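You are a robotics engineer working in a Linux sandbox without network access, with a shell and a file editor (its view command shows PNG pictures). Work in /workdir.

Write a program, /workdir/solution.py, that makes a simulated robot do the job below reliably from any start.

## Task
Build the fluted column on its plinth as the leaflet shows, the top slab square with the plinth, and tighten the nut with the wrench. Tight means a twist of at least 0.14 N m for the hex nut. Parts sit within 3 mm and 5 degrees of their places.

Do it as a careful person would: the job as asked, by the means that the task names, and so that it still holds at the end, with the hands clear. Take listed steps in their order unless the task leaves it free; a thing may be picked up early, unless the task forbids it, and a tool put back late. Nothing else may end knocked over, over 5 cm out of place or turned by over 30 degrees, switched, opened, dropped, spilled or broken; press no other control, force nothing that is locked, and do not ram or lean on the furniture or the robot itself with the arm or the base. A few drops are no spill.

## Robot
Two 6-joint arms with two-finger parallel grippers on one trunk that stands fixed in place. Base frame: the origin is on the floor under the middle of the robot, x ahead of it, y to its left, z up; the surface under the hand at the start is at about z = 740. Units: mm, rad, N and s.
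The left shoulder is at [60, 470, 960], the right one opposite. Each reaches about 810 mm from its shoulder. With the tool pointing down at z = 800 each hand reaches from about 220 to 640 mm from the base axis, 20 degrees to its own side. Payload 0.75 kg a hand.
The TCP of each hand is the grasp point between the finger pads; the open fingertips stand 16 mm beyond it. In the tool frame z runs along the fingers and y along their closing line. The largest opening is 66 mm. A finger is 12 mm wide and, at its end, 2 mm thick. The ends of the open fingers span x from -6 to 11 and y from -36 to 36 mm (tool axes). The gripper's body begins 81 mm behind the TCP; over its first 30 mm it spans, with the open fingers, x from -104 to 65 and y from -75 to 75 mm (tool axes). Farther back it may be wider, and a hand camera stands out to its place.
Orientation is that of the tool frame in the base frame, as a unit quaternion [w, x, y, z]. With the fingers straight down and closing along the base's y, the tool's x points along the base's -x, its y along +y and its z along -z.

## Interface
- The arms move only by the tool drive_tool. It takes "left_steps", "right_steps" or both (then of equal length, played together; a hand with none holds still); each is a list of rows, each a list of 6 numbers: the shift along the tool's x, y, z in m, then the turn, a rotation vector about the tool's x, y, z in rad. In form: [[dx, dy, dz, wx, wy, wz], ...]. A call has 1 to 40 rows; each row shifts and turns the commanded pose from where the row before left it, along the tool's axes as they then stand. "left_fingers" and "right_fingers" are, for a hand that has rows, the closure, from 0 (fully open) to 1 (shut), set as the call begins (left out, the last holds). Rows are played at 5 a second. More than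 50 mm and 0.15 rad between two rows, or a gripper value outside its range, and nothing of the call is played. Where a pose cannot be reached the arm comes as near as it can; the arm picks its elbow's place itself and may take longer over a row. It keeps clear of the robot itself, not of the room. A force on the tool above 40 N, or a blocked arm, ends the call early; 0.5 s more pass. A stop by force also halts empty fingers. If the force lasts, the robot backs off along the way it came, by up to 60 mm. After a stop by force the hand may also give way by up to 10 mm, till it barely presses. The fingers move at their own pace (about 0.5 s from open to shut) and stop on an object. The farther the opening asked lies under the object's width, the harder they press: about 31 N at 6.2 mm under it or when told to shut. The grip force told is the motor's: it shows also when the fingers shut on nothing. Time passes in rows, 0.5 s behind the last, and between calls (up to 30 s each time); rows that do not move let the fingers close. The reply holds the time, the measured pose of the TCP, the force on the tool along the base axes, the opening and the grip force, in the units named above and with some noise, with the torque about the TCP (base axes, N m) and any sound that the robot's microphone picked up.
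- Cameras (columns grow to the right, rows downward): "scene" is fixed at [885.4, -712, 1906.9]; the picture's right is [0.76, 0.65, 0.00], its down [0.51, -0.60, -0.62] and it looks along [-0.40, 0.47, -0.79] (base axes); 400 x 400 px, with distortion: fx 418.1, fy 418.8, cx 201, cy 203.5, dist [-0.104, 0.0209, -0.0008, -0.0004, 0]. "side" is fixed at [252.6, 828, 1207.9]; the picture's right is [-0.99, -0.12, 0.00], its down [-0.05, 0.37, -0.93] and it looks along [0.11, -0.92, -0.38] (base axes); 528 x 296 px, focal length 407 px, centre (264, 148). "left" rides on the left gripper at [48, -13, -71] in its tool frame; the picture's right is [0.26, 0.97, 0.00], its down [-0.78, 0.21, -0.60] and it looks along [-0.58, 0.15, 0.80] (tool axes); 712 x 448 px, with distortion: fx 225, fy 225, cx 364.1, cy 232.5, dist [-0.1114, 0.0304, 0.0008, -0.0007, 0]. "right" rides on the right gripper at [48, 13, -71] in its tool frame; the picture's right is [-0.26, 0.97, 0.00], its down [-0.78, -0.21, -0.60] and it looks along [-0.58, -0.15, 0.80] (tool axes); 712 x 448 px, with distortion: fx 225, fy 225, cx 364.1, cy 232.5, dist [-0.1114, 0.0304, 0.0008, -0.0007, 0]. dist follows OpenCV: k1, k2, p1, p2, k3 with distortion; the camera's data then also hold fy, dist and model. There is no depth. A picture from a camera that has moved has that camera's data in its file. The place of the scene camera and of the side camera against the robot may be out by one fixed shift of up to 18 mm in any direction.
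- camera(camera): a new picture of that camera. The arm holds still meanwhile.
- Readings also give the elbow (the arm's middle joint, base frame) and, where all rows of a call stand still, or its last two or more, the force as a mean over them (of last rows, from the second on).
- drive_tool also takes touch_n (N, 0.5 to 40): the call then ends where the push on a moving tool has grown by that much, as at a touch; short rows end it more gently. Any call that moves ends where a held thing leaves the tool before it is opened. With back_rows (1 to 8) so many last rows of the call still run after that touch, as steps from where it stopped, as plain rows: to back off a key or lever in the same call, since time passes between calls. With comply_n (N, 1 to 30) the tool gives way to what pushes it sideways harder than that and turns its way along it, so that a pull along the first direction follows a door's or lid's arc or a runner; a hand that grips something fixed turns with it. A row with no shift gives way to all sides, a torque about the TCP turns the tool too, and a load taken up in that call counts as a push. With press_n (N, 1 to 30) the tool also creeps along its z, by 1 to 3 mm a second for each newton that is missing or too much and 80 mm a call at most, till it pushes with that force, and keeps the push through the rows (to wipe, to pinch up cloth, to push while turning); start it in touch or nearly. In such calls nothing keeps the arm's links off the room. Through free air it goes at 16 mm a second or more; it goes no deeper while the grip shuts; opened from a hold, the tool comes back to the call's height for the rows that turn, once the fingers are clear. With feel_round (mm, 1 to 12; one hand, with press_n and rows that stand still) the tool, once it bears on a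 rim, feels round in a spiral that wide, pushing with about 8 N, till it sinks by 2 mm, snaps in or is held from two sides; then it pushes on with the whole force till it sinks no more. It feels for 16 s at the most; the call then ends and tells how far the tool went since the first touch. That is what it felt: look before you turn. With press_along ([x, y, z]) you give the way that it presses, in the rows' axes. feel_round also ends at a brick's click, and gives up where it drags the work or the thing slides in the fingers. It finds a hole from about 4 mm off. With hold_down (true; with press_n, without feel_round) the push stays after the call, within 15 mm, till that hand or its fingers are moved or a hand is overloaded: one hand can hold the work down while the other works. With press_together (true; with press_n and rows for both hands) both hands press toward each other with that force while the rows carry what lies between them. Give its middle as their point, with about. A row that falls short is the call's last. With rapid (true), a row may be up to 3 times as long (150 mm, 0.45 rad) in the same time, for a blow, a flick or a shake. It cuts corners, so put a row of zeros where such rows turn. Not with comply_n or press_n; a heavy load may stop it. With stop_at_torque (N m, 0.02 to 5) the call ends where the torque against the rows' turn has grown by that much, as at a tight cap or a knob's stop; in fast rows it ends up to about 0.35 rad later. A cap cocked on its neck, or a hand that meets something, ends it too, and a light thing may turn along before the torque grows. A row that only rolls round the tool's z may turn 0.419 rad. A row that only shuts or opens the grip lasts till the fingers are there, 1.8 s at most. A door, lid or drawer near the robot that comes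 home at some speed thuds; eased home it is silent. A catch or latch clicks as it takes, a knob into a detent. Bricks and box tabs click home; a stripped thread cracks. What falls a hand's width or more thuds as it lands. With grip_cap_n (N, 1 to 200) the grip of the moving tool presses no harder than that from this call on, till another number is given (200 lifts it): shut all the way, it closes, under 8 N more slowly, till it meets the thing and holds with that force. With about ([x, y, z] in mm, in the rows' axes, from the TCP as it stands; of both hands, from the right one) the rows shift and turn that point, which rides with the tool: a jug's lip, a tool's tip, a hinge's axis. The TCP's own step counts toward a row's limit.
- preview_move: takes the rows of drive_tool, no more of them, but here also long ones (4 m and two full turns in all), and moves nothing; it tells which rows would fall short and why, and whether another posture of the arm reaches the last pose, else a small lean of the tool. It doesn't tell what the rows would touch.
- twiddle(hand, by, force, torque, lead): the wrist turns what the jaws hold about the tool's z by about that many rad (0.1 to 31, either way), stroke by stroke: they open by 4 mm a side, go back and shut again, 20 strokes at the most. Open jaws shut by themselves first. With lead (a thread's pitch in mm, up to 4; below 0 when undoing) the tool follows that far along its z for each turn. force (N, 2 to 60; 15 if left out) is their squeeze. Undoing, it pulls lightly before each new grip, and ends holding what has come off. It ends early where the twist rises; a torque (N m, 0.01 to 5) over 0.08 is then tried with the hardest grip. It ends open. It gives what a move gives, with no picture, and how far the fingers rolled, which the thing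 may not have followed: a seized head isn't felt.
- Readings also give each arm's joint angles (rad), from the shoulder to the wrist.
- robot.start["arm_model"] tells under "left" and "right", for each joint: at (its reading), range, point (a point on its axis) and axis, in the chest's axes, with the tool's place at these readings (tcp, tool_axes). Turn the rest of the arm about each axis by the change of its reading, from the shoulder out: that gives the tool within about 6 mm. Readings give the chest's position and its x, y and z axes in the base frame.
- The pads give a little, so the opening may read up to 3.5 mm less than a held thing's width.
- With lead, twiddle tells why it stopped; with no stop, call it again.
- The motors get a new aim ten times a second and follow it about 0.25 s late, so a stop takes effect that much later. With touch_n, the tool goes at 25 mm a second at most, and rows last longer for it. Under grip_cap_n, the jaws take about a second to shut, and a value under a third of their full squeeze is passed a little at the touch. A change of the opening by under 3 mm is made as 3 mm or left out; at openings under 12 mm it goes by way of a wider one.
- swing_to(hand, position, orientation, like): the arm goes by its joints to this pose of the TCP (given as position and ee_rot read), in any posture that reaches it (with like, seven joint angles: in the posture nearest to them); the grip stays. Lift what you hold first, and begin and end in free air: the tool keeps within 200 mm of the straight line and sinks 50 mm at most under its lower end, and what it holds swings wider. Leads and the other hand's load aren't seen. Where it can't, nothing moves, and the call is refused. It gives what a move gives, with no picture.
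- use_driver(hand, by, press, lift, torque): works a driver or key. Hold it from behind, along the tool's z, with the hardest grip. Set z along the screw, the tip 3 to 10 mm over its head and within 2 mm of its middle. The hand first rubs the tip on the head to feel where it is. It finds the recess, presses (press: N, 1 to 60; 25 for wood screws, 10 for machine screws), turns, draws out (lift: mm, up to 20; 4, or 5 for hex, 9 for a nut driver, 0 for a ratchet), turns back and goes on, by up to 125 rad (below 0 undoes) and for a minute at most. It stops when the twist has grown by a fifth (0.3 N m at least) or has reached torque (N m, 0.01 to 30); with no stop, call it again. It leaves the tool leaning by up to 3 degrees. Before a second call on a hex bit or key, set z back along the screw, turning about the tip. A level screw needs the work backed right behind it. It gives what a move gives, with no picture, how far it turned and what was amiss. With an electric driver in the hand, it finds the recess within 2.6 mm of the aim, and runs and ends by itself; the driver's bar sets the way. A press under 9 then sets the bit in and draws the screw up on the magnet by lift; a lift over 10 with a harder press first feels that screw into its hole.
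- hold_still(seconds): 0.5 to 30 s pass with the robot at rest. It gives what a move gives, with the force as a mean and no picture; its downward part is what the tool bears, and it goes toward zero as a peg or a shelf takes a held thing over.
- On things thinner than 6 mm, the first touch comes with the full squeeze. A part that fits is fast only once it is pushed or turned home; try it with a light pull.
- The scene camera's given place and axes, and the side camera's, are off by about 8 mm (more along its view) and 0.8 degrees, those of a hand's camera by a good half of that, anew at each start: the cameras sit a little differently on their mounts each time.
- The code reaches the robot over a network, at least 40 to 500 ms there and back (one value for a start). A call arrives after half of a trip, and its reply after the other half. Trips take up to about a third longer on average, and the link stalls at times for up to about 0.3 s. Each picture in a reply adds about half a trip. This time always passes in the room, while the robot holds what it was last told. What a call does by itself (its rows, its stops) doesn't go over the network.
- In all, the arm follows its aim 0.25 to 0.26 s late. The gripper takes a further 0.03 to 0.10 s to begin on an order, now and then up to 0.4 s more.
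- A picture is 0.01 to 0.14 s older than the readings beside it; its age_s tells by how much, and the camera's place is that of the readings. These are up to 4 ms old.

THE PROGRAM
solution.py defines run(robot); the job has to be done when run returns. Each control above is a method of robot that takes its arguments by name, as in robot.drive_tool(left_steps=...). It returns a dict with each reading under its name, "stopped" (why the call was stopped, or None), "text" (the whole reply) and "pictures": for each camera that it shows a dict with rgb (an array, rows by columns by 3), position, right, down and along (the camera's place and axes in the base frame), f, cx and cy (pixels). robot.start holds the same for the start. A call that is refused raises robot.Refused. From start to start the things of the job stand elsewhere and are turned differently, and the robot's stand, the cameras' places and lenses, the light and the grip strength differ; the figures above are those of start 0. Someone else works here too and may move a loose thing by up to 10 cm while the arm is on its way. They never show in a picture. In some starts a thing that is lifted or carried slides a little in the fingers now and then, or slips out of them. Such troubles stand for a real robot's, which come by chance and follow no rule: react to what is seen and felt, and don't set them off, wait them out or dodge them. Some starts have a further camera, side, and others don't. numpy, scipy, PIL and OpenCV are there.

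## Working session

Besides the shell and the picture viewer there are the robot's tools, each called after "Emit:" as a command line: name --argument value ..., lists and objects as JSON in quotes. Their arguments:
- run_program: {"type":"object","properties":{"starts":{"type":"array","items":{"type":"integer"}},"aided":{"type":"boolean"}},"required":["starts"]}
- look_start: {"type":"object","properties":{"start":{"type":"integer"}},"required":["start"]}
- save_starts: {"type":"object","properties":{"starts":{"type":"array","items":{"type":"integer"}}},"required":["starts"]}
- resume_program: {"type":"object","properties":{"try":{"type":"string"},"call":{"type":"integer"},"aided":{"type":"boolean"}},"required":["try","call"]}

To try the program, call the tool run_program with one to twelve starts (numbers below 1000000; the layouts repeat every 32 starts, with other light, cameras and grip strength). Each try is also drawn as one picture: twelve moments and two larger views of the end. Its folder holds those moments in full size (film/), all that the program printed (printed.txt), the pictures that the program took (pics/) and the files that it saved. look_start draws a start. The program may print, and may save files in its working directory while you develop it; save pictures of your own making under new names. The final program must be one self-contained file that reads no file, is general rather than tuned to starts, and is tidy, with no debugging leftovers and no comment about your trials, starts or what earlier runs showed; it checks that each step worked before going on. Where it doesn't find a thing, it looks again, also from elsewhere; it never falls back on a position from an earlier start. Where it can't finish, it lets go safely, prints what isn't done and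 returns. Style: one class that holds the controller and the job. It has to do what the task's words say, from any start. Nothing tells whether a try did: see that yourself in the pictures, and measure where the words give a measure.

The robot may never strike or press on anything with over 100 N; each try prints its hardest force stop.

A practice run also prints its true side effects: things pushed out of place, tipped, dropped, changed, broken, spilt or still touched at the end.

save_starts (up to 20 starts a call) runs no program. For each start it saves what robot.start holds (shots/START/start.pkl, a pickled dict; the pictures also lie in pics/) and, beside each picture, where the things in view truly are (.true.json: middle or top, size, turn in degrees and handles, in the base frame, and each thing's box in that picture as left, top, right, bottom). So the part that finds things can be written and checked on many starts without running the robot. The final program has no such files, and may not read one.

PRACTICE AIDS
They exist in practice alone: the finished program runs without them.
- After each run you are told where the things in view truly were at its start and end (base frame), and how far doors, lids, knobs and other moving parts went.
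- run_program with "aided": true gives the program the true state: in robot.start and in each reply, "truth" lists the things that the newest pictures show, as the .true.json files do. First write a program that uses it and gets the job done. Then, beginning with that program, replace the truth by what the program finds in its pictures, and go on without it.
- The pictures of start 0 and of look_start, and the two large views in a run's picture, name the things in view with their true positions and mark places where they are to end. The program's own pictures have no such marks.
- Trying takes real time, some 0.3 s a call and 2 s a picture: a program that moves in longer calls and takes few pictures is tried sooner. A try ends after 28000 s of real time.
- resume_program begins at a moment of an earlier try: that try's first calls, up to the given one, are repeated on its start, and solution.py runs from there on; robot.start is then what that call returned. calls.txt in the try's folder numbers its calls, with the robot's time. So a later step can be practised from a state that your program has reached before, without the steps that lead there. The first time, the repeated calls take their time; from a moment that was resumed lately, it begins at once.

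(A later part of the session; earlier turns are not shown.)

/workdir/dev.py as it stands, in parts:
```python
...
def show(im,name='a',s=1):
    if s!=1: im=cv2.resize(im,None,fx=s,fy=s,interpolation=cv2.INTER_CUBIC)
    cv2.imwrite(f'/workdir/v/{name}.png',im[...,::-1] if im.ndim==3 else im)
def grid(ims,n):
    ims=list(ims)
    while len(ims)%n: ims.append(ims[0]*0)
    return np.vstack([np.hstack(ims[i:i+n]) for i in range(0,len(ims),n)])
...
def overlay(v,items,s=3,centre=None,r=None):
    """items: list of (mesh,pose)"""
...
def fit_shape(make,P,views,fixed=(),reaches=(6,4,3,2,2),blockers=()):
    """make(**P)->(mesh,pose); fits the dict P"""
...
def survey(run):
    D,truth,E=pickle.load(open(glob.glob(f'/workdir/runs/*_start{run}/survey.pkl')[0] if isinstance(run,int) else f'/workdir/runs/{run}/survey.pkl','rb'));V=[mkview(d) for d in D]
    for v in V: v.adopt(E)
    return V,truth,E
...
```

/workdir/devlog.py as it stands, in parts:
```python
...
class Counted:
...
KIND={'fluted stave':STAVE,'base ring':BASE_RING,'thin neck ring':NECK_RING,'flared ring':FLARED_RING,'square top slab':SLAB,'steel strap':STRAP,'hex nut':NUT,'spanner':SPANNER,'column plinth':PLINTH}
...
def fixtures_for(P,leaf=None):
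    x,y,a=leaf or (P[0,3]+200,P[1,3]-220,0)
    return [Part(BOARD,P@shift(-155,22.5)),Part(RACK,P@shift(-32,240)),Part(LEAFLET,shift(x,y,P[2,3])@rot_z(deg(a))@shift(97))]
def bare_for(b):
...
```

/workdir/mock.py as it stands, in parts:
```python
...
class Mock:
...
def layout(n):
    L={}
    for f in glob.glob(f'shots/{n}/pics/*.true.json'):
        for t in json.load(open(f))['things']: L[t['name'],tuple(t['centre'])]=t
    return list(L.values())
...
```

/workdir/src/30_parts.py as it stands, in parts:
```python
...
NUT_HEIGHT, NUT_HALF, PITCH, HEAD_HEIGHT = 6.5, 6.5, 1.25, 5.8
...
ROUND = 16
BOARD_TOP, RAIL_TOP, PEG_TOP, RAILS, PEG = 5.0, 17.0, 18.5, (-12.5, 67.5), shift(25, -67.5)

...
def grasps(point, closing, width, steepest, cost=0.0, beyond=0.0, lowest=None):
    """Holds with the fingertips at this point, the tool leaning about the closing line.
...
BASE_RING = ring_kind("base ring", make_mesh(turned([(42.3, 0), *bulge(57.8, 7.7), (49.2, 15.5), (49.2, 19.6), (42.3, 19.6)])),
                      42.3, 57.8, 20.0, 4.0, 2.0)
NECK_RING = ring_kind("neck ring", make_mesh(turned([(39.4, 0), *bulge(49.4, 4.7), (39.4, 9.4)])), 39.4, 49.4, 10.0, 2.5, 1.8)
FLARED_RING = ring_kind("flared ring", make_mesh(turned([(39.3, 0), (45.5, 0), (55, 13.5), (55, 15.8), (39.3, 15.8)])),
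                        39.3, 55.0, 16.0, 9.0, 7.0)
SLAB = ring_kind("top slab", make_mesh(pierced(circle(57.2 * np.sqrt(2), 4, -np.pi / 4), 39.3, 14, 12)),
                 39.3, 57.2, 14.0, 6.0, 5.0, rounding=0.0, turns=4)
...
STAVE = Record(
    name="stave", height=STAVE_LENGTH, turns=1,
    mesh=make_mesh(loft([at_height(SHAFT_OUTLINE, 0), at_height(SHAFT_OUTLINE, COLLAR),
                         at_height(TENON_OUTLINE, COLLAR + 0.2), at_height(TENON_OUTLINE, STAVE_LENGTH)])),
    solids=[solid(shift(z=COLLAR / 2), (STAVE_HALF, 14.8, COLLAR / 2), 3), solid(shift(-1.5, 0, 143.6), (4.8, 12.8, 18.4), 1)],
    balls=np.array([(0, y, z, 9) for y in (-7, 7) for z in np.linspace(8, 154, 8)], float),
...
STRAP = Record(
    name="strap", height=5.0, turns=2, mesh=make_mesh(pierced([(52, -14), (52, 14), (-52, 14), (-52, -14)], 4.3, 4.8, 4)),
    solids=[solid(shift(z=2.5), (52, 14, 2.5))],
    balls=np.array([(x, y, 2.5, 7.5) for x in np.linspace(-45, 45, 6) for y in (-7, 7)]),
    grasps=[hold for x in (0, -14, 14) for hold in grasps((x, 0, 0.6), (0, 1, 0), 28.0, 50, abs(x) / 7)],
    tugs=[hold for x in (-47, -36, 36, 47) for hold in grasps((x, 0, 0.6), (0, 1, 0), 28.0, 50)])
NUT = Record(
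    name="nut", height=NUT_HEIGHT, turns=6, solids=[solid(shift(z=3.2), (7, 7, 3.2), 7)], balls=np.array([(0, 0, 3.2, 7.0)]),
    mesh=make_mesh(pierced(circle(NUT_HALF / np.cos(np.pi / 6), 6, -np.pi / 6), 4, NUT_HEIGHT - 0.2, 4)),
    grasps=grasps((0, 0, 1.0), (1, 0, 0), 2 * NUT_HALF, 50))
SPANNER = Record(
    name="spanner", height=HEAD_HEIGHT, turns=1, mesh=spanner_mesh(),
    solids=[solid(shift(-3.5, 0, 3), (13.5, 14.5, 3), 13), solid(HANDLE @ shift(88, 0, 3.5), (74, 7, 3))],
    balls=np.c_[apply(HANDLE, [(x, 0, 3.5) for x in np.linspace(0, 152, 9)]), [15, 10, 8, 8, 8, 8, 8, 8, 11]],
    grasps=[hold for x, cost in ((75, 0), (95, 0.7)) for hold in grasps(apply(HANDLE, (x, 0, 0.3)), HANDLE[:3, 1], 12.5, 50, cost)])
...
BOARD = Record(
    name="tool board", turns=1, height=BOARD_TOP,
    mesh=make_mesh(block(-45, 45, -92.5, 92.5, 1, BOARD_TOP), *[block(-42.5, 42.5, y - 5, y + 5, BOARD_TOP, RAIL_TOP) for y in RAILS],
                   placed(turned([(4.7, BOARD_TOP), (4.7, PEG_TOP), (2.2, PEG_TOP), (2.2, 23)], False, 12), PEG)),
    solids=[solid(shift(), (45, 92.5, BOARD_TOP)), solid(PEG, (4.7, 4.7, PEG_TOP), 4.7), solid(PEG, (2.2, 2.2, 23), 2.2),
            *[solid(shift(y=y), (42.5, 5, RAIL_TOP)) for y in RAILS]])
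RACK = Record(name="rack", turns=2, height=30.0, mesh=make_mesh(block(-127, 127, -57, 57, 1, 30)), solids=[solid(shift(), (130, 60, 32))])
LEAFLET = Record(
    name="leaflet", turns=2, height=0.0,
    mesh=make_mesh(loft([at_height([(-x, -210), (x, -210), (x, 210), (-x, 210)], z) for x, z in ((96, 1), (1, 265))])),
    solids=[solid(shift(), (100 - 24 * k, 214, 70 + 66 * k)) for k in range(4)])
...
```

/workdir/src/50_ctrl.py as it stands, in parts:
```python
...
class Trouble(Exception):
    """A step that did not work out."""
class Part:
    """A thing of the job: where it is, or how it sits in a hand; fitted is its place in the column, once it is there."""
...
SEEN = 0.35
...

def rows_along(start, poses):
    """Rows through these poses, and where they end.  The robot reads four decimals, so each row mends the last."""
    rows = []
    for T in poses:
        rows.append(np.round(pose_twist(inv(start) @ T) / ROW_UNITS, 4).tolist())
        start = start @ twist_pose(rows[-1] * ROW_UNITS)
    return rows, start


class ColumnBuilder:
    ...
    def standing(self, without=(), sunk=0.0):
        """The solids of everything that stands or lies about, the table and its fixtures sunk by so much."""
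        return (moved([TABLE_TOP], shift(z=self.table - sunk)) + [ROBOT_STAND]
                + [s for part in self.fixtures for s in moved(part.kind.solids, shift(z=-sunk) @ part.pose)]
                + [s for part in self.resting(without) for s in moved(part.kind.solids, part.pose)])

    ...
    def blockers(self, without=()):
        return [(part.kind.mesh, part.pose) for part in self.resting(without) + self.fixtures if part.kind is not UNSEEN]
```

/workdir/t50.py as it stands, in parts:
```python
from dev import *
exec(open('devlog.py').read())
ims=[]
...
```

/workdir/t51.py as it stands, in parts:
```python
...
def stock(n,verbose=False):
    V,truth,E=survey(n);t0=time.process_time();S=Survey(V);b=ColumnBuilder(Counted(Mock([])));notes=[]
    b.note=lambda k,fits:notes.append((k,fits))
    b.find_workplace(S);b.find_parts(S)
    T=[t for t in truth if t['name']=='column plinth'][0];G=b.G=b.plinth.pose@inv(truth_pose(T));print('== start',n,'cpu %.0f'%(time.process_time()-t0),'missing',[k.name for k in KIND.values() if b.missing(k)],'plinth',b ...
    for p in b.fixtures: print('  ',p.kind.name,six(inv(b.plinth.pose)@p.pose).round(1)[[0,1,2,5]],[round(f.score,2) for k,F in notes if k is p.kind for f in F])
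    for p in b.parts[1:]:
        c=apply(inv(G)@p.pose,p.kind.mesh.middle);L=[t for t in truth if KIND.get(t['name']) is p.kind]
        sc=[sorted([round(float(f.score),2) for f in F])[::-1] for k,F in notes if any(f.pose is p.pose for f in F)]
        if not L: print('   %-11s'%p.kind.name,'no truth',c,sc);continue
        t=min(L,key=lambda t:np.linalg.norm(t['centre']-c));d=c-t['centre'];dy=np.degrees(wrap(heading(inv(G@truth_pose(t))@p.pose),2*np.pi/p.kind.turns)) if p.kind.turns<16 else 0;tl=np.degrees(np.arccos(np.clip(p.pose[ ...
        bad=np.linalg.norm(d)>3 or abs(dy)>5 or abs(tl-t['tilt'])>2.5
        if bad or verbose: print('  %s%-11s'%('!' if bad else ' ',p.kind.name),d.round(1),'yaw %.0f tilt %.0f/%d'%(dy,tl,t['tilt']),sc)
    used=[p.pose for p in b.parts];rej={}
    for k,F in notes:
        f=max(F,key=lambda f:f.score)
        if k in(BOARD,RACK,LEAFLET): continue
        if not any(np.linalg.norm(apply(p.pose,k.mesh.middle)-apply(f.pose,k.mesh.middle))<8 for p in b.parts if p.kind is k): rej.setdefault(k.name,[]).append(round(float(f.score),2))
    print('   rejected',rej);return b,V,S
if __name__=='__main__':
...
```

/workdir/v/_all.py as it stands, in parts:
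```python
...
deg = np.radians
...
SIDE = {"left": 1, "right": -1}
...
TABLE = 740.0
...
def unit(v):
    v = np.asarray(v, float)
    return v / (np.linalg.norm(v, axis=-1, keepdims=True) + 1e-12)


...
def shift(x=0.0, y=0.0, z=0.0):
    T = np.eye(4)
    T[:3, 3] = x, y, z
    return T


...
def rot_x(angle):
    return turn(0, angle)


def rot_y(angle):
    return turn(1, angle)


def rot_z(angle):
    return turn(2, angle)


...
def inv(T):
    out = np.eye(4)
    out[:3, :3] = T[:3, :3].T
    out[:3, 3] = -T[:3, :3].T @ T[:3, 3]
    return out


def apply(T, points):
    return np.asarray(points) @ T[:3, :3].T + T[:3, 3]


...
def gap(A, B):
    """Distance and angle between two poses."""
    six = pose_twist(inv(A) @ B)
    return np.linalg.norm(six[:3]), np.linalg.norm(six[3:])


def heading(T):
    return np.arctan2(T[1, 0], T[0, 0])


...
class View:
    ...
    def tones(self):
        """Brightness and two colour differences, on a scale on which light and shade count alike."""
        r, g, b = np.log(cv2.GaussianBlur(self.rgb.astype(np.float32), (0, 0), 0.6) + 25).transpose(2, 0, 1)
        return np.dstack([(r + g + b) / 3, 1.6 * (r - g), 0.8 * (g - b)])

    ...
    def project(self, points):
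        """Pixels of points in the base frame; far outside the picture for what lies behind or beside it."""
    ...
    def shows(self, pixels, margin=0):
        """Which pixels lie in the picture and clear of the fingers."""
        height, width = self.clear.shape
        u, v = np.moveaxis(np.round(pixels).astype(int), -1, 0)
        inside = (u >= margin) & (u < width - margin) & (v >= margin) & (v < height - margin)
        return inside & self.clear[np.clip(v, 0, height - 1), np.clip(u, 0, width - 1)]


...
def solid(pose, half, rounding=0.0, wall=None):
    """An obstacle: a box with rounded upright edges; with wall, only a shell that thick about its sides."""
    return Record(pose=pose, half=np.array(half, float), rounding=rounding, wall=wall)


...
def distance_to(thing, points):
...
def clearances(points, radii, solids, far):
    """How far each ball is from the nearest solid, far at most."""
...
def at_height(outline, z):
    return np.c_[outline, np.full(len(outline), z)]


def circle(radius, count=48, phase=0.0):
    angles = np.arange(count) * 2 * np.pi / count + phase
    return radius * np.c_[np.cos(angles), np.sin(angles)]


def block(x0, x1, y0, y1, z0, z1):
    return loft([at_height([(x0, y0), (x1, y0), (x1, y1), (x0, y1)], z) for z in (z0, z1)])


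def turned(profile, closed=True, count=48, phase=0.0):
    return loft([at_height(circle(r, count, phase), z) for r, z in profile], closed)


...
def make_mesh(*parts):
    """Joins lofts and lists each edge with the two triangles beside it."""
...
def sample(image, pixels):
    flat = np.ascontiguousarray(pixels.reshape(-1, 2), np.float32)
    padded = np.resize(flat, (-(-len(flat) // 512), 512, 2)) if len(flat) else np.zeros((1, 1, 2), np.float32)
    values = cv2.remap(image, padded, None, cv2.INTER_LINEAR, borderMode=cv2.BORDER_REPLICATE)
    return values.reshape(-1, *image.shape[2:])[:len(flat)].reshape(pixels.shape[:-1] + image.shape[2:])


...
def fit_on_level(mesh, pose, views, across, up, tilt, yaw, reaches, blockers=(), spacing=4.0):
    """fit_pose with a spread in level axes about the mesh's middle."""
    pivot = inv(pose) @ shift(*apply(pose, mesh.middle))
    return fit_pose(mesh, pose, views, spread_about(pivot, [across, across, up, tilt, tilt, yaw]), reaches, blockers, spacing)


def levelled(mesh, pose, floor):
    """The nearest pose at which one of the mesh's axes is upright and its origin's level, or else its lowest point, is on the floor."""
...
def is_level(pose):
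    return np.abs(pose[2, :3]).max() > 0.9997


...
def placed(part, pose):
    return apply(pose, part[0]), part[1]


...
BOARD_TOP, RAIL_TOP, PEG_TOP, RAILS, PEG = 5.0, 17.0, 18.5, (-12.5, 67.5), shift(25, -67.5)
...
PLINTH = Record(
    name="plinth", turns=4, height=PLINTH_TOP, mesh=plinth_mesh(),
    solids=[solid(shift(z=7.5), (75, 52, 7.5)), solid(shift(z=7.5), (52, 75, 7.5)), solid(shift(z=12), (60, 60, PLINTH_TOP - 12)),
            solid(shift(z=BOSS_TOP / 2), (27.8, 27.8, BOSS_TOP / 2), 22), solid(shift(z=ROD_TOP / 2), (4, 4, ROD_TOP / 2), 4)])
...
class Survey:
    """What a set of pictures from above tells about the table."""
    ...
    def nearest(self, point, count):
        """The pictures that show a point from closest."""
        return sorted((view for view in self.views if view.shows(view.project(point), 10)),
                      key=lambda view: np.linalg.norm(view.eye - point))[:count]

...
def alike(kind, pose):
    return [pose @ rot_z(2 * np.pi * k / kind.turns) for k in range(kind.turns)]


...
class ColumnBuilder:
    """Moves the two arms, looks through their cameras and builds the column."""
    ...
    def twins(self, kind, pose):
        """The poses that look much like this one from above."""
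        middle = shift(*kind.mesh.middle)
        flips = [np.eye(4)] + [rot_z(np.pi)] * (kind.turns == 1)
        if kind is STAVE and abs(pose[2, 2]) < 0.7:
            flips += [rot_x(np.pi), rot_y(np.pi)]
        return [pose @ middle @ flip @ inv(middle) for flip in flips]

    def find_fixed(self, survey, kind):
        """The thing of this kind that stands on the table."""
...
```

View /workdir/v/a.png

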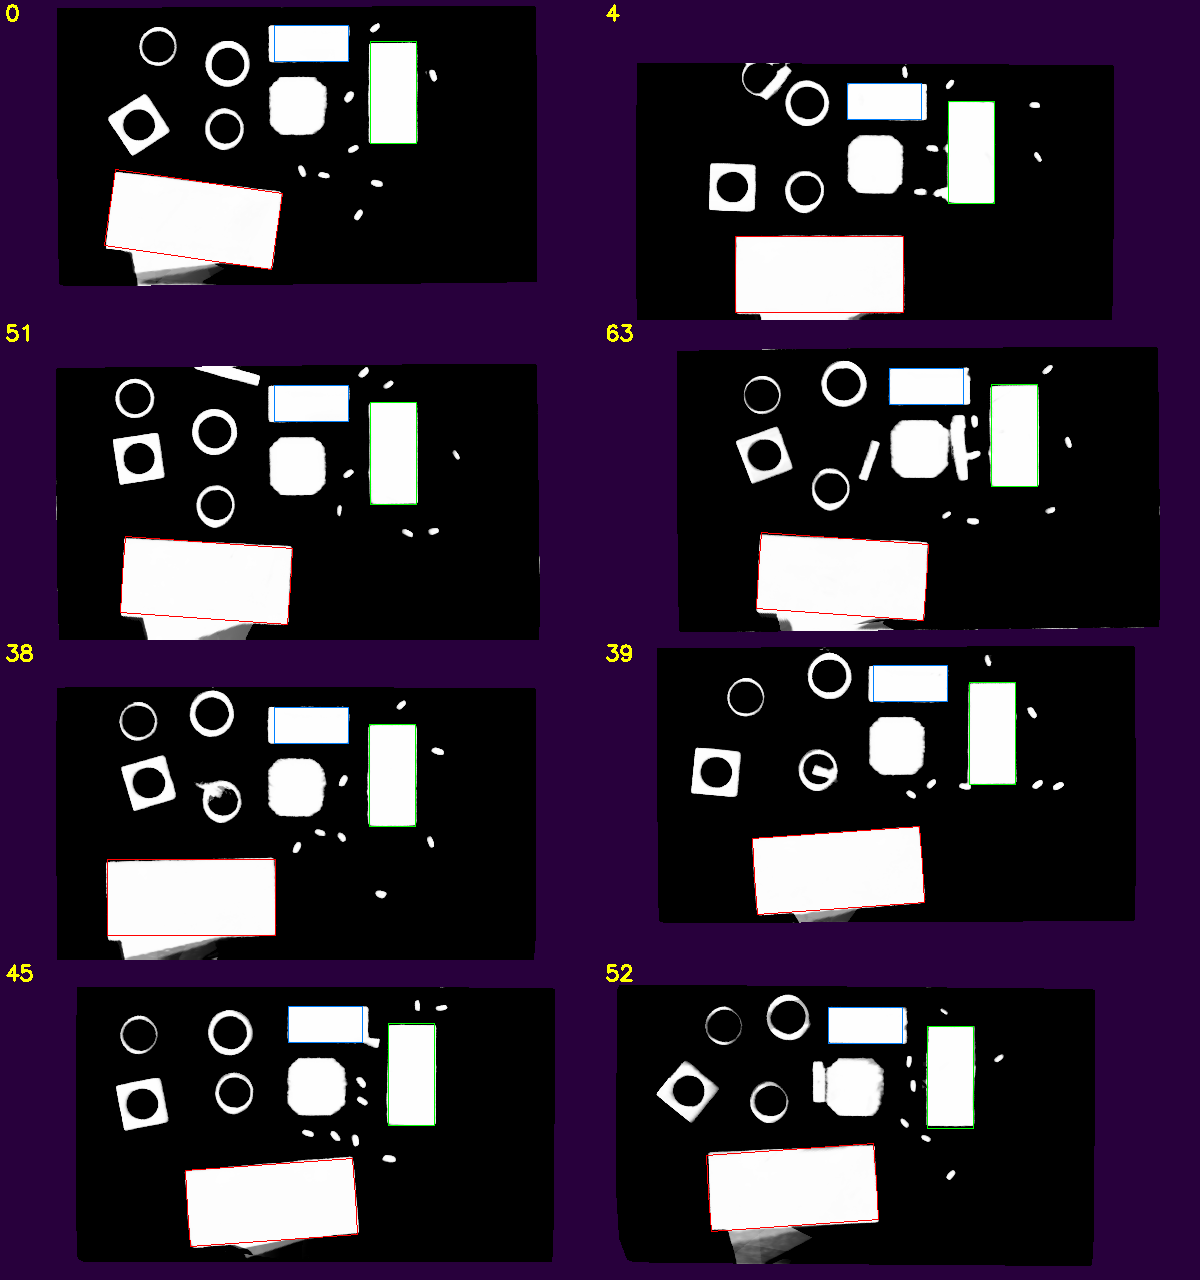

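```bash
cd /workdir; cat > t54.py <<'EOF'
exec(open('mock.py').read().split('_fit=fit_pose')[0])
for n in (0,45,52,63):
    V,truth,E=survey(n);S=Survey(V);b=ColumnBuilder(Counted(Mock([])))
    pl=b.find_fixed(S,PLINTH);P=min(alike(PLINTH,pl.pose),key=lambda p:abs(heading(p)))
    W=S.nearest(apply(P,[-155,30,0]),10)
    def make(x0,x1,y0,y1,top,r0,r1,rt,px,py):
        return make_mesh(block(x0,x1,y0,y1,1,top),*[block(-197.5,-112.5,y-5,y+5,top,rt) for y in (r0,r1)],placed(turned([(4.7, top), (4.7, PEG_TOP), (2.2, PEG_TOP), (2.2, 23)], False, 12), shift(px,py))),P
    fit_shape(make,dict(x0=-200,x1=-110,y0=-70,y1=130,top=5,r0=10,r1=90,rt=17,px=-130,py=-45),W)
    W=S.nearest(apply(P,[-30,240,0]),10)
    fit_shape(lambda x0,x1,y0,y1,top:(make_mesh(block(x0,x1,y0,y1,1,top)),P),dict(x0=-157,x1=97,y0=184,y1=298,top=27),W)
show(grid([overlay(v,[(make_mesh(block(-157,97,184,298,1,27)),P),(make_mesh(block(-200,-110,-70,130,1,5)),P)],1) for v in W[:4]],2))
EOF
python3 t54.py
```

```text
score 0.52 x0=-199.83(0.2) x1=-109.83(0.2) y0=-69.89(0.3) y1=130.52(0.3) top=5.15(0.3) r0=10.05(0.2) r1=90.11(0.2) rt=16.62(0.3) px=-129.92(0.4) py=-44.43(0.6)
score 0.75 x0=-155.16(0.2) x1=95.59(0.2) y0=179.39(0.2) y1=300.37(0.2) top=30.28(0.2)
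score 0.55 x0=-199.93(0.2) x1=-109.89(0.3) y0=-70.38(0.3) y1=130.01(0.4) top=6.01(0.3) r0=9.90(0.2) r1=89.61(0.2) rt=17.03(0.3) px=-130.23(0.5) py=-45.09(0.6)
score 0.79 x0=-154.98(0.2) x1=94.46(0.2) y0=179.85(0.2) y1=300.29(0.2) top=30.05(0.2)
score 0.47 x0=-200.30(0.2) x1=-109.83(0.3) y0=-69.45(0.3) y1=128.29(0.4) top=5.77(0.3) r0=9.77(0.2) r1=87.73(0.3) rt=17.34(0.3) px=-130.14(0.5) py=-43.15(0.6)
score 0.62 x0=-154.61(0.3) x1=95.43(0.3) y0=178.12(0.2) y1=298.01(0.2) top=31.55(0.2)
score 0.55 x0=-201.07(0.1) x1=-109.59(0.2) y0=-71.38(0.3) y1=132.19(0.4) top=4.67(0.3) r0=11.28(0.2) r1=93.35(0.2) rt=6.90(0.3) px=-130.79(0.5) py=-44.91(0.6)
score 0.62 x0=-155.62(0.3) x1=96.48(0.2) y0=179.91(0.2) y1=302.04(0.2) top=29.04(0.2)
```

View /workdir/v/a.png

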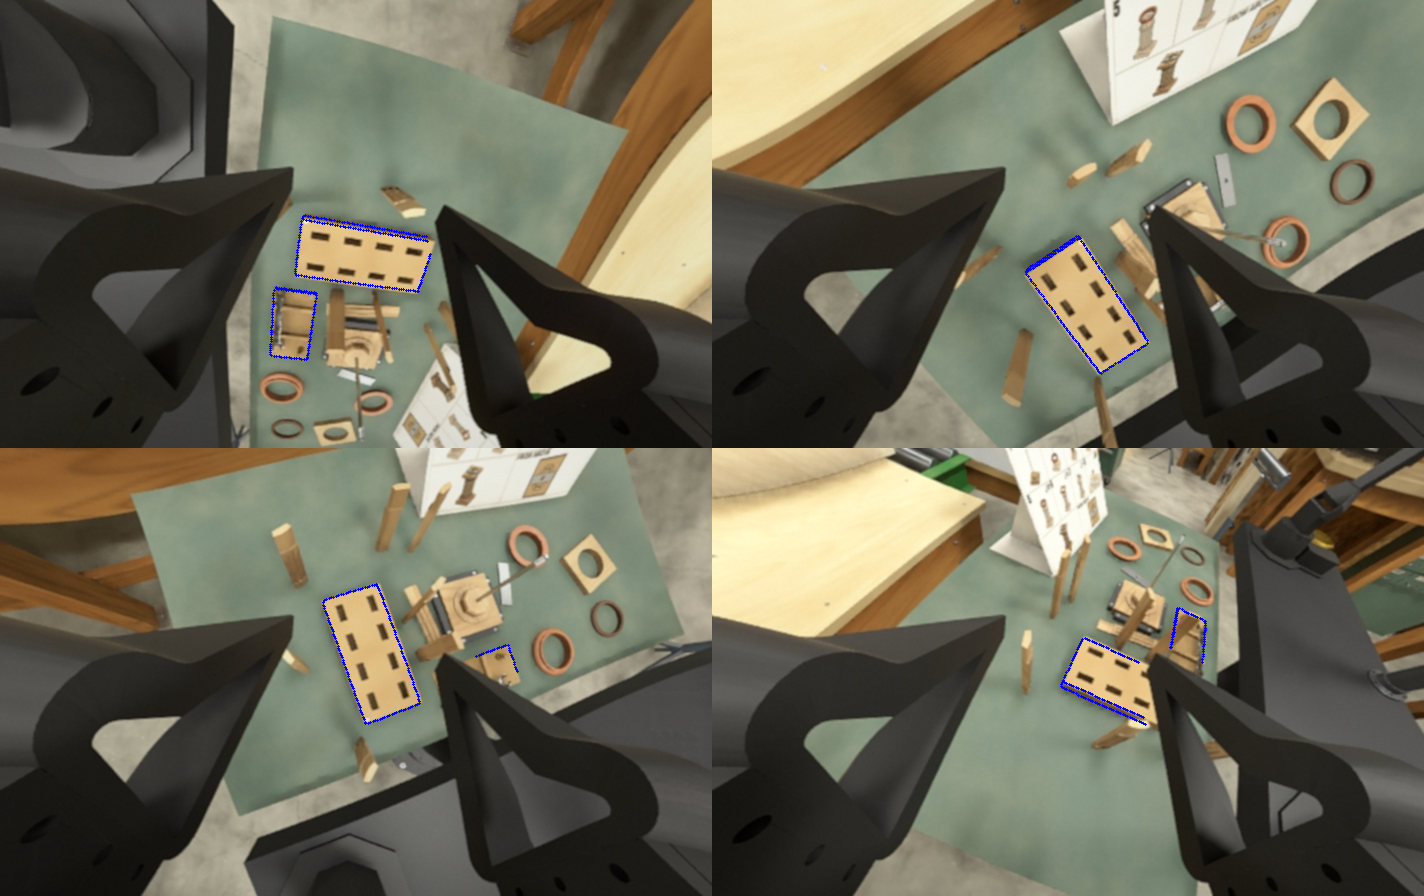

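```bash
cd /workdir; cat > t55.py <<'EOF'
exec(open('mock.py').read())
for n in range(32):
    L=layout(n);P=[t for t in L if t['name']=='column plinth'][0];c=np.array(P['centre'])
    S=[t for t in L if t['name']=='fluted stave']
    inr=[(np.array(t['centre'])-c,t['tilt'],t['foot_top_z']) for t in S if abs(t['centre'][0]-c[0]+30)<135 and abs(t['centre'][1]-c[1]-240)<70]
    print(n,len(S),sorted(set(t['name'] for t in L)-set(KIND)),[k for k in KIND if k not in [t['name'] for t in L]],inr,[t['foot_top_z'][0] for t in S if t['foot_top_z'][0]>742])
EOF
python3 t55.py
```

```text
0 8 [] [] [] []
1 8 [] [] [] []
2 8 [] [] [] []
3 8 [] [] [] []
4 8 [] [] [] [745.0]
5 8 [] [] [] [745.0]
6 8 [] [] [] []
7 8 [] [] [(array([104., 173., -24.]), 0, [740.0, 902.0])] [745.0]
8 8 [] [] [] []
9 8 [] [] [] []
10 8 [] [] [] [745.0]
11 8 [] [] [] []
12 8 [] [] [] [745.0]
13 8 [] [] [] []
14 8 [] [] [] []
15 8 [] [] [] []
16 8 [] [] [] [745.0]
17 8 [] [] [] []
18 8 [] [] [] []
19 8 [] [] [] []
20 8 ['column leaflet'] ['spanner'] [] [745.0]
21 8 [] [] [] []
22 8 [] [] [] [745.0, 745.0]
23 8 [] [] [] []
24 8 [] [] [] [745.0]
25 8 [] [] [] []
26 8 [] [] [] []
27 8 [] [] [] [745.0]
28 8 [] [] [] []
29 8 [] [] [] []
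30 8 [] [] [] []
31 8 [] [] [] []
```

```bash
cd /workdir; python3 - <<'EOF'
import re
p='src/30_parts.py';s=open(p).read()
s=s.replace("BOARD_TOP, RAIL_TOP, PEG_TOP, RAILS, PEG = 5.0, 17.0, 18.5, (-12.5, 67.5), shift(25, -67.5)","BOARD_TOP, RAIL_TOP, PEG_TOP, RAILS, PEG = 5.0, 17.0, 18.5, (-20, 60), shift(25, -75)")
s=s.replace("block(-45, 45, -92.5, 92.5, 1, BOARD_TOP)","block(-45, 45, -100, 100, 1, BOARD_TOP)").replace("(45, 92.5, BOARD_TOP)","(45, 100, BOARD_TOP)")
s=s.replace("mesh=make_mesh(block(-127, 127, -57, 57, 1, 30)), solids=[solid(shift(), (130, 60, 32))])","mesh=make_mesh(block(-125, 125, -60, 60, 1, 30)), solids=[solid(shift(), (126, 61, 30))])")
s=s.replace("""    grasps=grasps((0, 0, 1.0), (1, 0, 0), 2 * NUT_HALF, 50))""","""    grasps=grasps((0, 0, 1.0), (1, 0, 0), 2 * NUT_HALF, 50),
    tugs=[hold for x in (0, 2.5) for hold in grasps((x, 0, 2.0), (0, 1, 0), 15.0, 80, x, lowest=0)])""")
open(p,'w').write(s)
p='devlog.py';s=open(p).read()
s=s.replace("P@shift(-155,22.5)","P@shift(-155,30)").replace("P@shift(-32,240)","P@shift(-30,240)")
open(p,'w').write(s)
EOF
cat > src/40_find.py <<'EOF'


# ---------------------------------------------------------------- finding things on the table

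CELL, CORNER, CELLS = 2.5, np.array([150.0, -750.0]), (320, 600)
# Colours, against the table's: how much redder and how much yellower, and by how much each may differ.
BARE, WOOD, RED_WOOD, DARK_WOOD = (0, 0, 0.09, 0.05), (0.44, -0.03, 0.17, 0.06), (0.62, -0.12, 0.17, 0.06), (0.36, -0.12, 0.17, 0.06)
STEEL, BRASS, COVERED = (0.16, -0.155, 0.11, 0.06), (0.4, 0.25, 0.25, 0.17), None
# For each kind its colour and the steps (degrees) in which it is turned in the search.
LOOKS = {PLINTH.name: (WOOD, 10), LEAFLET.name: (COVERED, 2), RACK.name: (COVERED, 5), BOARD.name: (COVERED, 5),
         BASE_RING.name: (RED_WOOD, 90), FLARED_RING.name: (RED_WOOD, 90), NECK_RING.name: (DARK_WOOD, 90), SLAB.name: (WOOD, 10),
         SPANNER.name: (STEEL, 4), STRAP.name: (STEEL, 8), NUT.name: (BRASS, 90), STAVE.name: (WOOD, 5)}


def place_of(cells):
    return CORNER + CELL * (np.asarray(cells) + 0.5)


def ground(z, every):
    """Points at this height over the middles of the cells, taken so many at a time each way."""
    return np.dstack([place_of((np.moveaxis(np.indices(np.array(CELLS) // every), 0, -1) + 0.5) * every - 0.5),
                      np.full(np.array(CELLS) // every, z)])


def peaks(image, least, count, apart=25.0):
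    """The cells of the highest peaks, so far apart at least."""
    image, cells, reach = image.copy(), [], int(apart / CELL)
    while len(cells) < count and image.max() > least:
        cells.append(np.unravel_index(image.argmax(), image.shape))
        cv2.circle(image, (int(cells[-1][1]), int(cells[-1][0])), reach, 0, -1)
    return cells


def stencil(mesh, pose):
    """A filter for the mesh's shape from above, against a narrow band round it."""
    points = apply(pose, mesh.points)[:, :2] / CELL
    half = int(np.abs(points).max()) + 5
    mask = np.zeros((2 * half + 1,) * 2, np.uint8)
    for corners in np.round((points[mesh.triangles][..., ::-1] + half) * 16).astype(np.int32):
        cv2.fillConvexPoly(mask, corners, 1, cv2.LINE_8, 4)
    band = cv2.dilate(mask, np.ones((7, 7), np.uint8)) - mask
    return (mask / mask.sum() - 0.7 * band / band.sum()).astype(np.float32)


def outside(things):
    """1 for the cells that lie under none of these things, else 0."""
    mask = np.ones(CELLS, np.float32)
    for thing in things:
        corners = (apply(thing.pose, thing.kind.mesh.points)[:, :2] - CORNER) / CELL
        cv2.fillConvexPoly(mask, cv2.convexHull(corners[:, ::-1].astype(np.int32)), 0)
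    return mask


def nearest_views(views, point, count):
    """The pictures that show a point from closest."""
    return sorted((view for view in views if view.shows(view.project(point), 10)),
                  key=lambda view: np.linalg.norm(view.eye - point))[:count]


class Survey:
    """What a set of pictures from above tells about the table."""

    def __init__(self, views):
        self.views, self.tint, self.layers = views, {}, {}
        for hand in SIDE:
            seen = [(view, view.project(ground(TABLE, 8)[5:-8, 12:-12])) for view in views if view.hand == hand]
            colours = np.vstack([sample(view.tones, pixels[view.shows(pixels)]) for view, pixels in seen] + [np.zeros((1, 3))])[:, 1:]
            some = colours[::len(colours) // 200 + 1]
            near = np.linalg.norm(some[:, None] - colours, axis=2) < 0.05
            self.tint[hand] = colours[near[near.sum(1).argmax()]].mean(0).astype(np.float32)
        bare = cv2.morphologyEx((self.layer(TABLE, BARE) > 0.4).astype(np.uint8), cv2.MORPH_OPEN, np.ones((15, 15), np.uint8))
        if not bare.any():
            raise Trouble("the table is not to be seen")
        table = cv2.fillConvexPoly(np.zeros(CELLS, np.uint8), cv2.convexHull(cv2.findNonZero(bare)), 1)
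        self.inland = CELL * (ndimage.distance_transform_edt(np.pad(table, 1))[1:-1, 1:-1] - ndimage.distance_transform_edt(1 - table))

    def margin(self, points):
        """How far inside the table's edge these points lie."""
        return ndimage.map_coordinates(self.inland, ((np.atleast_2d(points)[:, :2] - CORNER) / CELL - 0.5).T, order=1, cval=-99)

    def match(self, view, tones, colour):
        """How well (0 to 1) these tones of a picture match a colour."""
        red, yellow = np.moveaxis(tones[..., 1:] - self.tint[view.hand], -1, 0)
        return 1 / (1 + (((red - colour[0]) / colour[2]) ** 2 + ((yellow - 0.4 * red - colour[1]) / colour[3]) ** 2) ** 3)

    def likeness(self, kind, pose, views):
        """The share of a thing at this pose that has its kind's colour in these pictures."""
        corners = apply(pose, kind.mesh.points)[kind.mesh.triangles]
        normals = np.cross(corners[:, 1] - corners[:, 0], corners[:, 2] - corners[:, 0])
        matched, total = 0.0, 1e-9
        for view in views:
            pixels = view.project(corners.mean(1))
            areas = np.abs((normals * unit(corners[:, 0] - view.eye)).sum(1)) * view.shows(pixels)
            matched += areas @ self.match(view, sample(view.tones, pixels), LOOKS[kind.name][0])
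            total += areas.sum()
        return matched / total

    def layer(self, z, colour):
        """For each cell, the share of the pictures that show this colour at this height over it."""
        if colour is COVERED:
            return np.clip(1 - self.layer(z, BARE) / 0.12, 0, 1)
        if (round(z), colour) not in self.layers:
            points, total = ground(z, 4), np.zeros(CELLS + (2,), np.float32)
            for view in self.views:
                where = np.dstack([view.project(points), 1 / (1 + ((points - view.eye) ** 2).sum(2) / 350 ** 2)])
                where = cv2.resize(where.astype(np.float32), CELLS[::-1])
                image = np.dstack([view.clear * self.match(view, view.tones, colour), view.clear]).astype(np.float32)
                total += cv2.remap(image, where[..., 0], where[..., 1], cv2.INTER_LINEAR) * where[..., 2:]
            self.layers[round(z), colour] = total[..., 0] / (total[..., 1] + 0.3)
        return self.layers[round(z), colour]

    def shapes(self, kind, level, count, known=(), least=0.08):
        """Poses, clear of the known things, at which a kind's shape from above stands out in its colour, lying on this level."""
        colour, step = LOOKS[kind.name]
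        rest = levelled(kind.mesh, rot_y(-np.pi / 2) if kind is STAVE else np.eye(4), level)
        rest = shift(*-apply(rest, kind.mesh.middle)[:2]) @ rest
        layer = self.layer(level if colour is COVERED else level + 0.8 * (12 if kind is STAVE else kind.height), colour)
        layer = layer * outside(known) * (self.inland > (0 if colour in (COVERED, STEEL) else -40))
        best, yaws = np.zeros(CELLS, np.float32), np.zeros(CELLS)
        for yaw in deg(np.arange(0, 360 / max(kind.turns, 2), step)):
            fit = cv2.filter2D(layer.astype(np.float32), -1, stencil(kind.mesh, rot_z(yaw) @ rest), borderType=cv2.BORDER_CONSTANT)
            yaws[fit > best], best = yaw, np.maximum(best, fit)
        return [shift(*place_of(cell)) @ rot_z(yaws[cell]) @ rest
                for cell in peaks(best, max(least, 0.5 * best.max()), count, max(14, kind.mesh.radius / 3))]

    def posts(self, level, known):
        """Poses of upright staves wherever something of wood stands on this level, clear of the known things."""
        wood = np.array([self.layer(level + z, WOOD) for z in (55, 85, 115, 145)])
        wood = cv2.GaussianBlur(((wood.mean(0) + wood.min(0)) / 2) ** 2, (0, 0), 1.8) * outside(known) * (self.inland > -10)
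        wood *= wood == ndimage.maximum_filter(wood, 7)
        return [shift(*place_of(cell), level) for cell in peaks(wood, 0.4, 12, 14)]
EOF
cat > src/55_stock.py <<'EOF'

    # ------------------------------------------------------------ taking stock

    def floors(self, kind, pose):
        """The heights of the table and of whatever lies under a thing at this pose."""
        points = apply(pose, kind.balls[:, :3])
        tops = [self.table]
        for thing in self.standing([part for part in self.parts if part.kind is kind])[2:]:
            if is_level(thing.pose) and distance_to(thing, at_height(points[:, :2], thing.pose[2, 3])).min() < 0:
                tops.append(thing.pose[2, 3] + np.abs(thing.pose[2, :3]) @ thing.half)
        return np.array(tops)

    def fit_resting(self, kind, starts, views, blockers, slack=4.0):
        """The best fit from these poses: lying level on something if the pictures allow it, else as they have it."""
        mesh, tilt = kind.mesh, min(8 / kind.mesh.radius, 0.3)
        rough = max((fit_on_level(mesh, pose, views, slack, 4, tilt, 0.35, (8, 5, 3), blockers, 7.0) for pose in starts),
                    key=lambda fit: fit.score)
        free = fit_on_level(mesh, rough.pose, views, 2, 3, tilt, 0.2, (3, 2), blockers)
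        poses = [levelled(mesh, free.pose, floor) for floor in self.floors(kind, free.pose)]
        pose = min(poses, key=lambda pose: gap(pose, free.pose)[0])
        flat = fit_on_level(mesh, pose, views, 2, 1.0, 0.0005, 0.2, (3, 2), blockers)
        return flat if flat.score > free.score - 0.03 else free

    def find_fixed(self, kind, known):
        """The thing of this kind that stands on the table; None if there is none."""
        fits = []
        for pose in self.survey.shapes(kind, self.table, 2, known):
            views = nearest_views(self.survey.views, apply(pose, kind.mesh.middle), 12)
            fits += [fit_on_level(kind.mesh, twin, views, 6, 3 if kind is PLINTH else 1, 0.0005, 0.1, (10, 6, 3, 2), spacing=6.0)
                     for twin in twins(kind, pose)]
        best = max(fits, key=lambda fit: fit.score, default=None)
        self.note(kind, fits)
        return Part(kind, best.pose) if best and best.score > SEEN else None

    def find_workplace(self):
        """Finds the plinth, and the leaflet, rack and tool board that the arms have to keep clear of."""
        fixtures = [Part(LEAFLET, pose) for pose in self.survey.shapes(LEAFLET, self.table, 1, least=0.6)]
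        plinth = self.find_fixed(PLINTH, fixtures)
        if not plinth:
            raise Trouble("the plinth is not to be seen")
        plinth.pose = plinth.fitted = min(alike(PLINTH, plinth.pose), key=lambda pose: abs(heading(pose)))
        self.table = plinth.pose[2, 3]
        for kind in RACK, BOARD:
            fixtures += filter(None, [self.find_fixed(kind, fixtures + [plinth])])
        self.plinth, self.parts, self.fixtures = plinth, [plinth], fixtures

    def missing(self, kind):
        return (8 if kind is STAVE else 1) - sum(part.kind is kind for part in self.parts)

    def find_loose(self, hints):
        """Adds the missing things that the pictures bear out best, from these hints: a kind and poses to start from."""
        fits = []
        for kind, starts in hints:
            views = nearest_views(self.survey.views, apply(starts[0], kind.mesh.middle), 9)
            fit = self.fit_resting(kind, starts, views, [])
            tried = [self.fit_resting(kind, [pose], views, self.blockers()) for pose in twins(kind, fit.pose)]
            fit = max(tried, key=lambda fit: fit.score)
            fit.likeness = self.survey.likeness(kind, fit.pose, views)
            fits.append((kind, fit))
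            self.note(kind, tried)
        for kind, fit in sorted(fits, key=lambda pair: -pair[1].score):
            taken = clearances(apply(fit.pose, kind.balls[:, :3]), 0.0, self.standing()[2:], 1) < -1.5
            if self.missing(kind) and fit.score > SEEN and fit.likeness > 0.15 and taken.mean() < 0.25:
                self.parts.append(Part(kind, fit.pose))

    def note(self, *a):
        pass

    def find_parts(self):
        """Searches the table for whatever is missing, at one height after another."""
        leaflet = [thing for thing in self.fixtures if thing.kind is LEAFLET]
        if self.missing(STAVE):
            self.find_loose([(STAVE, [pose @ rot_z(yaw) for yaw in deg([0, 45, 90, 135])])
                             for pose in self.survey.posts(self.table, leaflet + self.parts)])
        for kinds, levels in (([BASE_RING, FLARED_RING, NECK_RING, SLAB], (0, 20)), ([SPANNER], (RAIL_TOP, 0)), ([STRAP], (0, 15)),
                              ([STAVE], (0, 18)), ([NUT], (BOARD_TOP, PEG_TOP))):
            for level in levels:
                wooden = self.fixtures + [part for part in self.parts if LOOKS[part.kind.name][0] is WOOD]
                self.find_loose([(kind, twins(kind, pose)) for kind in kinds if self.missing(kind) for pose in self.survey.shapes(
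                    kind, self.table + level, 2 + self.missing(kind), wooden if LOOKS[kind.name][0] is WOOD and not level else leaflet)])
EOF
python3 - <<'EOF'
p='/workdir/src/50_ctrl.py';s=open(p).read()
s=s.replace('''def rows_along(start, poses):''','''def twins(kind, pose):
    """The poses that look much like this one from above."""
    middle = shift(*kind.mesh.middle)
    flips = [np.eye(4)] + [rot_z(np.pi)] * (kind.turns == 1)
    if kind is STAVE and abs(pose[2, 2]) < 0.7:
        flips += [rot_x(np.pi), rot_y(np.pi)]
    return [pose @ middle @ flip @ inv(middle) for flip in flips]


def rows_along(start, poses):''')
open(p,'w').write(s)
p='/workdir/t51.py';s=open(p).read()
s=s.replace("b.find_workplace(S);b.find_parts(S)","b.survey=S;b.find_workplace();b.find_parts()")
s=s.replace("sc=[sorted([round(float(f.score),2) for f in F])[::-1] for k,F in notes if any(f.pose is p.pose for f in F)]","sc=[sorted([round(float(f.score),2) for f in F])[::-1]+['L%.2f'%f.likeness for f in F if f.pose is p.pose] for k,F in notes if any(f.pose is p.pose for f in F)]")
s=s.replace("append(round(float(f.score),2))\n    print","append('%.2f/%.2f'%(f.score,f.__dict__.get('likeness',0)))\n    print")
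s=s.replace("if k in(BOARD,RACK,LEAFLET): continue","if k in(BOARD,RACK,LEAFLET,PLINTH): continue")
open(p,'w').write(s)
EOF
(V=1 /usr/bin/time -v python3 t51.py 0 4 51 63 2>&1 | grep -v "^\s*[A-Z][a-z].*: " > o1.txt &  V=1 python3 t51.py 38 39 45 52 > o2.txt; wait); sleep 3; cat o1.txt o2.txt | grep -v "  stave "
```

```text
bash: line 413: /usr/bin/time: No such file or directory
== start 38 cpu 12 missing [] plinth [517.12  -9.39 739.95] 0.0
   leaflet [ 279. -262.    0.    2.] []
   rack [-30.  240.3   0.   -0. ] [np.float64(0.75), np.float64(0.49)]
   tool board [-154.9   30.1   -0.1   -0.1] [np.float64(0.63), np.float64(0.45), np.float64(0.31), np.float64(0.49)]
   neck ring   [-0.2 -0.2  0.1] yaw 0 tilt 0/0 [[0.8, 'L0.83']]
   top slab    [-0.3 -1.1  1.2] yaw 0 tilt 0/0 [[0.77, 'L0.93']]
   flared ring [-0.2 -1.   0.7] yaw 0 tilt 0/0 [[0.77, 'L0.78']]
   base ring   [ 0.3 -0.8  1.1] yaw 0 tilt 0/0 [[0.67, 'L0.85']]
   spanner     [-1.6  0.7  0.9] yaw -1 tilt 0/2 [[0.56, 0.48, 'L0.69']]
   strap       [-0.3 -0.4  1.8] yaw 0 tilt 0/0 [[0.81, 'L0.94']]
  !nut         [-0.3  0.4 -0.2] yaw 26 tilt 32/0 [[0.6, 'L0.59']]
   rejected {'base ring': ['0.39/0.61'], 'flared ring': ['0.44/0.73'], 'spanner': ['0.25/0.24', '0.60/0.73'], 'strap': ['0.00/0.77']}
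== start 39 cpu 14 missing [] plinth [414.52  -9.37 738.39] 0.2
   leaflet [ 311.2 -145.5    1.7    3.8] []
   rack [-30.3 239.3   0.3  -0. ] [np.float64(0.79), np.float64(0.5)]
   tool board [-155.1   29.7    1.2    0. ] [np.float64(0.66), np.float64(0.46), np.float64(0.31), np.float64(0.47)]
   top slab    [0.4 0.3 0.4] yaw 1 tilt 0/0 [[0.79, 'L0.88']]
   flared ring [-0.1  1.  -0.4] yaw 0 tilt 0/0 [[0.78, 'L0.77']]
   neck ring   [0.4 0.5 1.4] yaw 0 tilt 0/0 [[0.78, 'L0.81']]
   base ring   [0.1 0.4 2.4] yaw 0 tilt 0/0 [[0.68, 'L0.84']]
   spanner     no truth [233.22  39.85 761.67] [[0.62, 0.49, 'L0.59']]
   strap       [-0.  -0.1  0.5] yaw 0 tilt 19/17 [[0.8, 'L0.83']]
  !nut         [-0.8  0.4  1.4] yaw -7 tilt 0/2 [[0.59, 'L0.46']]
   rejected {'base ring': ['0.36/0.60'], 'flared ring': ['0.52/0.74'], 'spanner': ['0.59/0.35', '0.58/0.38'], 'strap': ['0.08/0.69', '0.11/0.70', '0.00/0.67', '0.39/0.63', '0.14/0.69']}
== start 45 cpu 13 missing [] plinth [466.25  39.19 736.52] -0.2
   leaflet [ 288.  -109.2    3.5    4.2] []
   rack [-30.3 240.    0.   -0. ] [np.float64(0.79), np.float64(0.53)]
   tool board [-155.    29.7    0.6    0.1] [np.float64(0.6), np.float64(0.44), np.float64(0.34), np.float64(0.43)]
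   flared ring [-0.2 -0.8  0.9] yaw 0 tilt 0/0 [[0.83, 'L0.91']]
   neck ring   [ 0.5 -0.7  0.5] yaw 0 tilt 0/0 [[0.77, 'L0.81']]
   top slab    [0.2 0.5 0.3] yaw 0 tilt 0/0 [[0.76, 'L0.93']]
   base ring   [-0.1  0.   1.4] yaw 0 tilt 0/0 [[0.64, 'L0.85']]
   spanner     [-1.4 -0.2  1.8] yaw -1 tilt 0/2 [[0.66, 0.52, 'L0.68']]
   strap       [ 0.5 -0.1  1.8] yaw -0 tilt 16/15 [[0.74, 'L0.93']]
  !nut         [-0.9 -0.7  0.2] yaw -24 tilt 0/0 [[0.62, 'L0.55']]
   rejected {'base ring': ['0.40/0.72'], 'flared ring': ['0.44/0.80'], 'spanner': ['0.40/0.62', '0.60/0.24'], 'strap': ['0.55/0.66', '0.01/0.73']}
== start 52 cpu 12 missing ['nut'] plinth [ 467.22 -110.37  736.84] -0.5
   leaflet [ 250.3 -153.8    3.2    2.5] []
   rack [-29.7 237.9   1.5   0.2] [np.float64(0.67), np.float64(0.43)]
   tool board [-155.1   29.6    1.2   -0.2] [np.float64(0.52), np.float64(0.4), np.float64(0.31), np.float64(0.42)]
  !stave       [-0.8 -0.9  1.4] yaw -9 tilt 0/0 [[0.58, 0.51, 'L0.95']]
   flared ring [-0.9  0.1  0.8] yaw 0 tilt 0/0 [[0.82, 'L0.91']]
   neck ring   [-1.9  0.5  0.7] yaw 0 tilt 0/0 [[0.74, 'L0.78']]
   top slab    [-1.2 -0.6 -0.1] yaw 0 tilt 0/0 [[0.67, 'L0.78']]
   base ring   [-1.4  1.1  1. ] yaw 0 tilt 0/0 [[0.61, 'L0.85']]
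   spanner     [-1.6  1.6  1.9] yaw -1 tilt 0/2 [[0.59, 0.51, 'L0.60']]
   strap       [-0.6  1.   2. ] yaw -0 tilt 0/0 [[0.73, 'L0.90']]
   rejected {'base ring': ['0.40/0.72'], 'flared ring': ['0.46/0.77'], 'spanner': ['0.00/0.81', '0.00/0.79'], 'nut': ['0.58/0.52', '0.57/0.53']}
```

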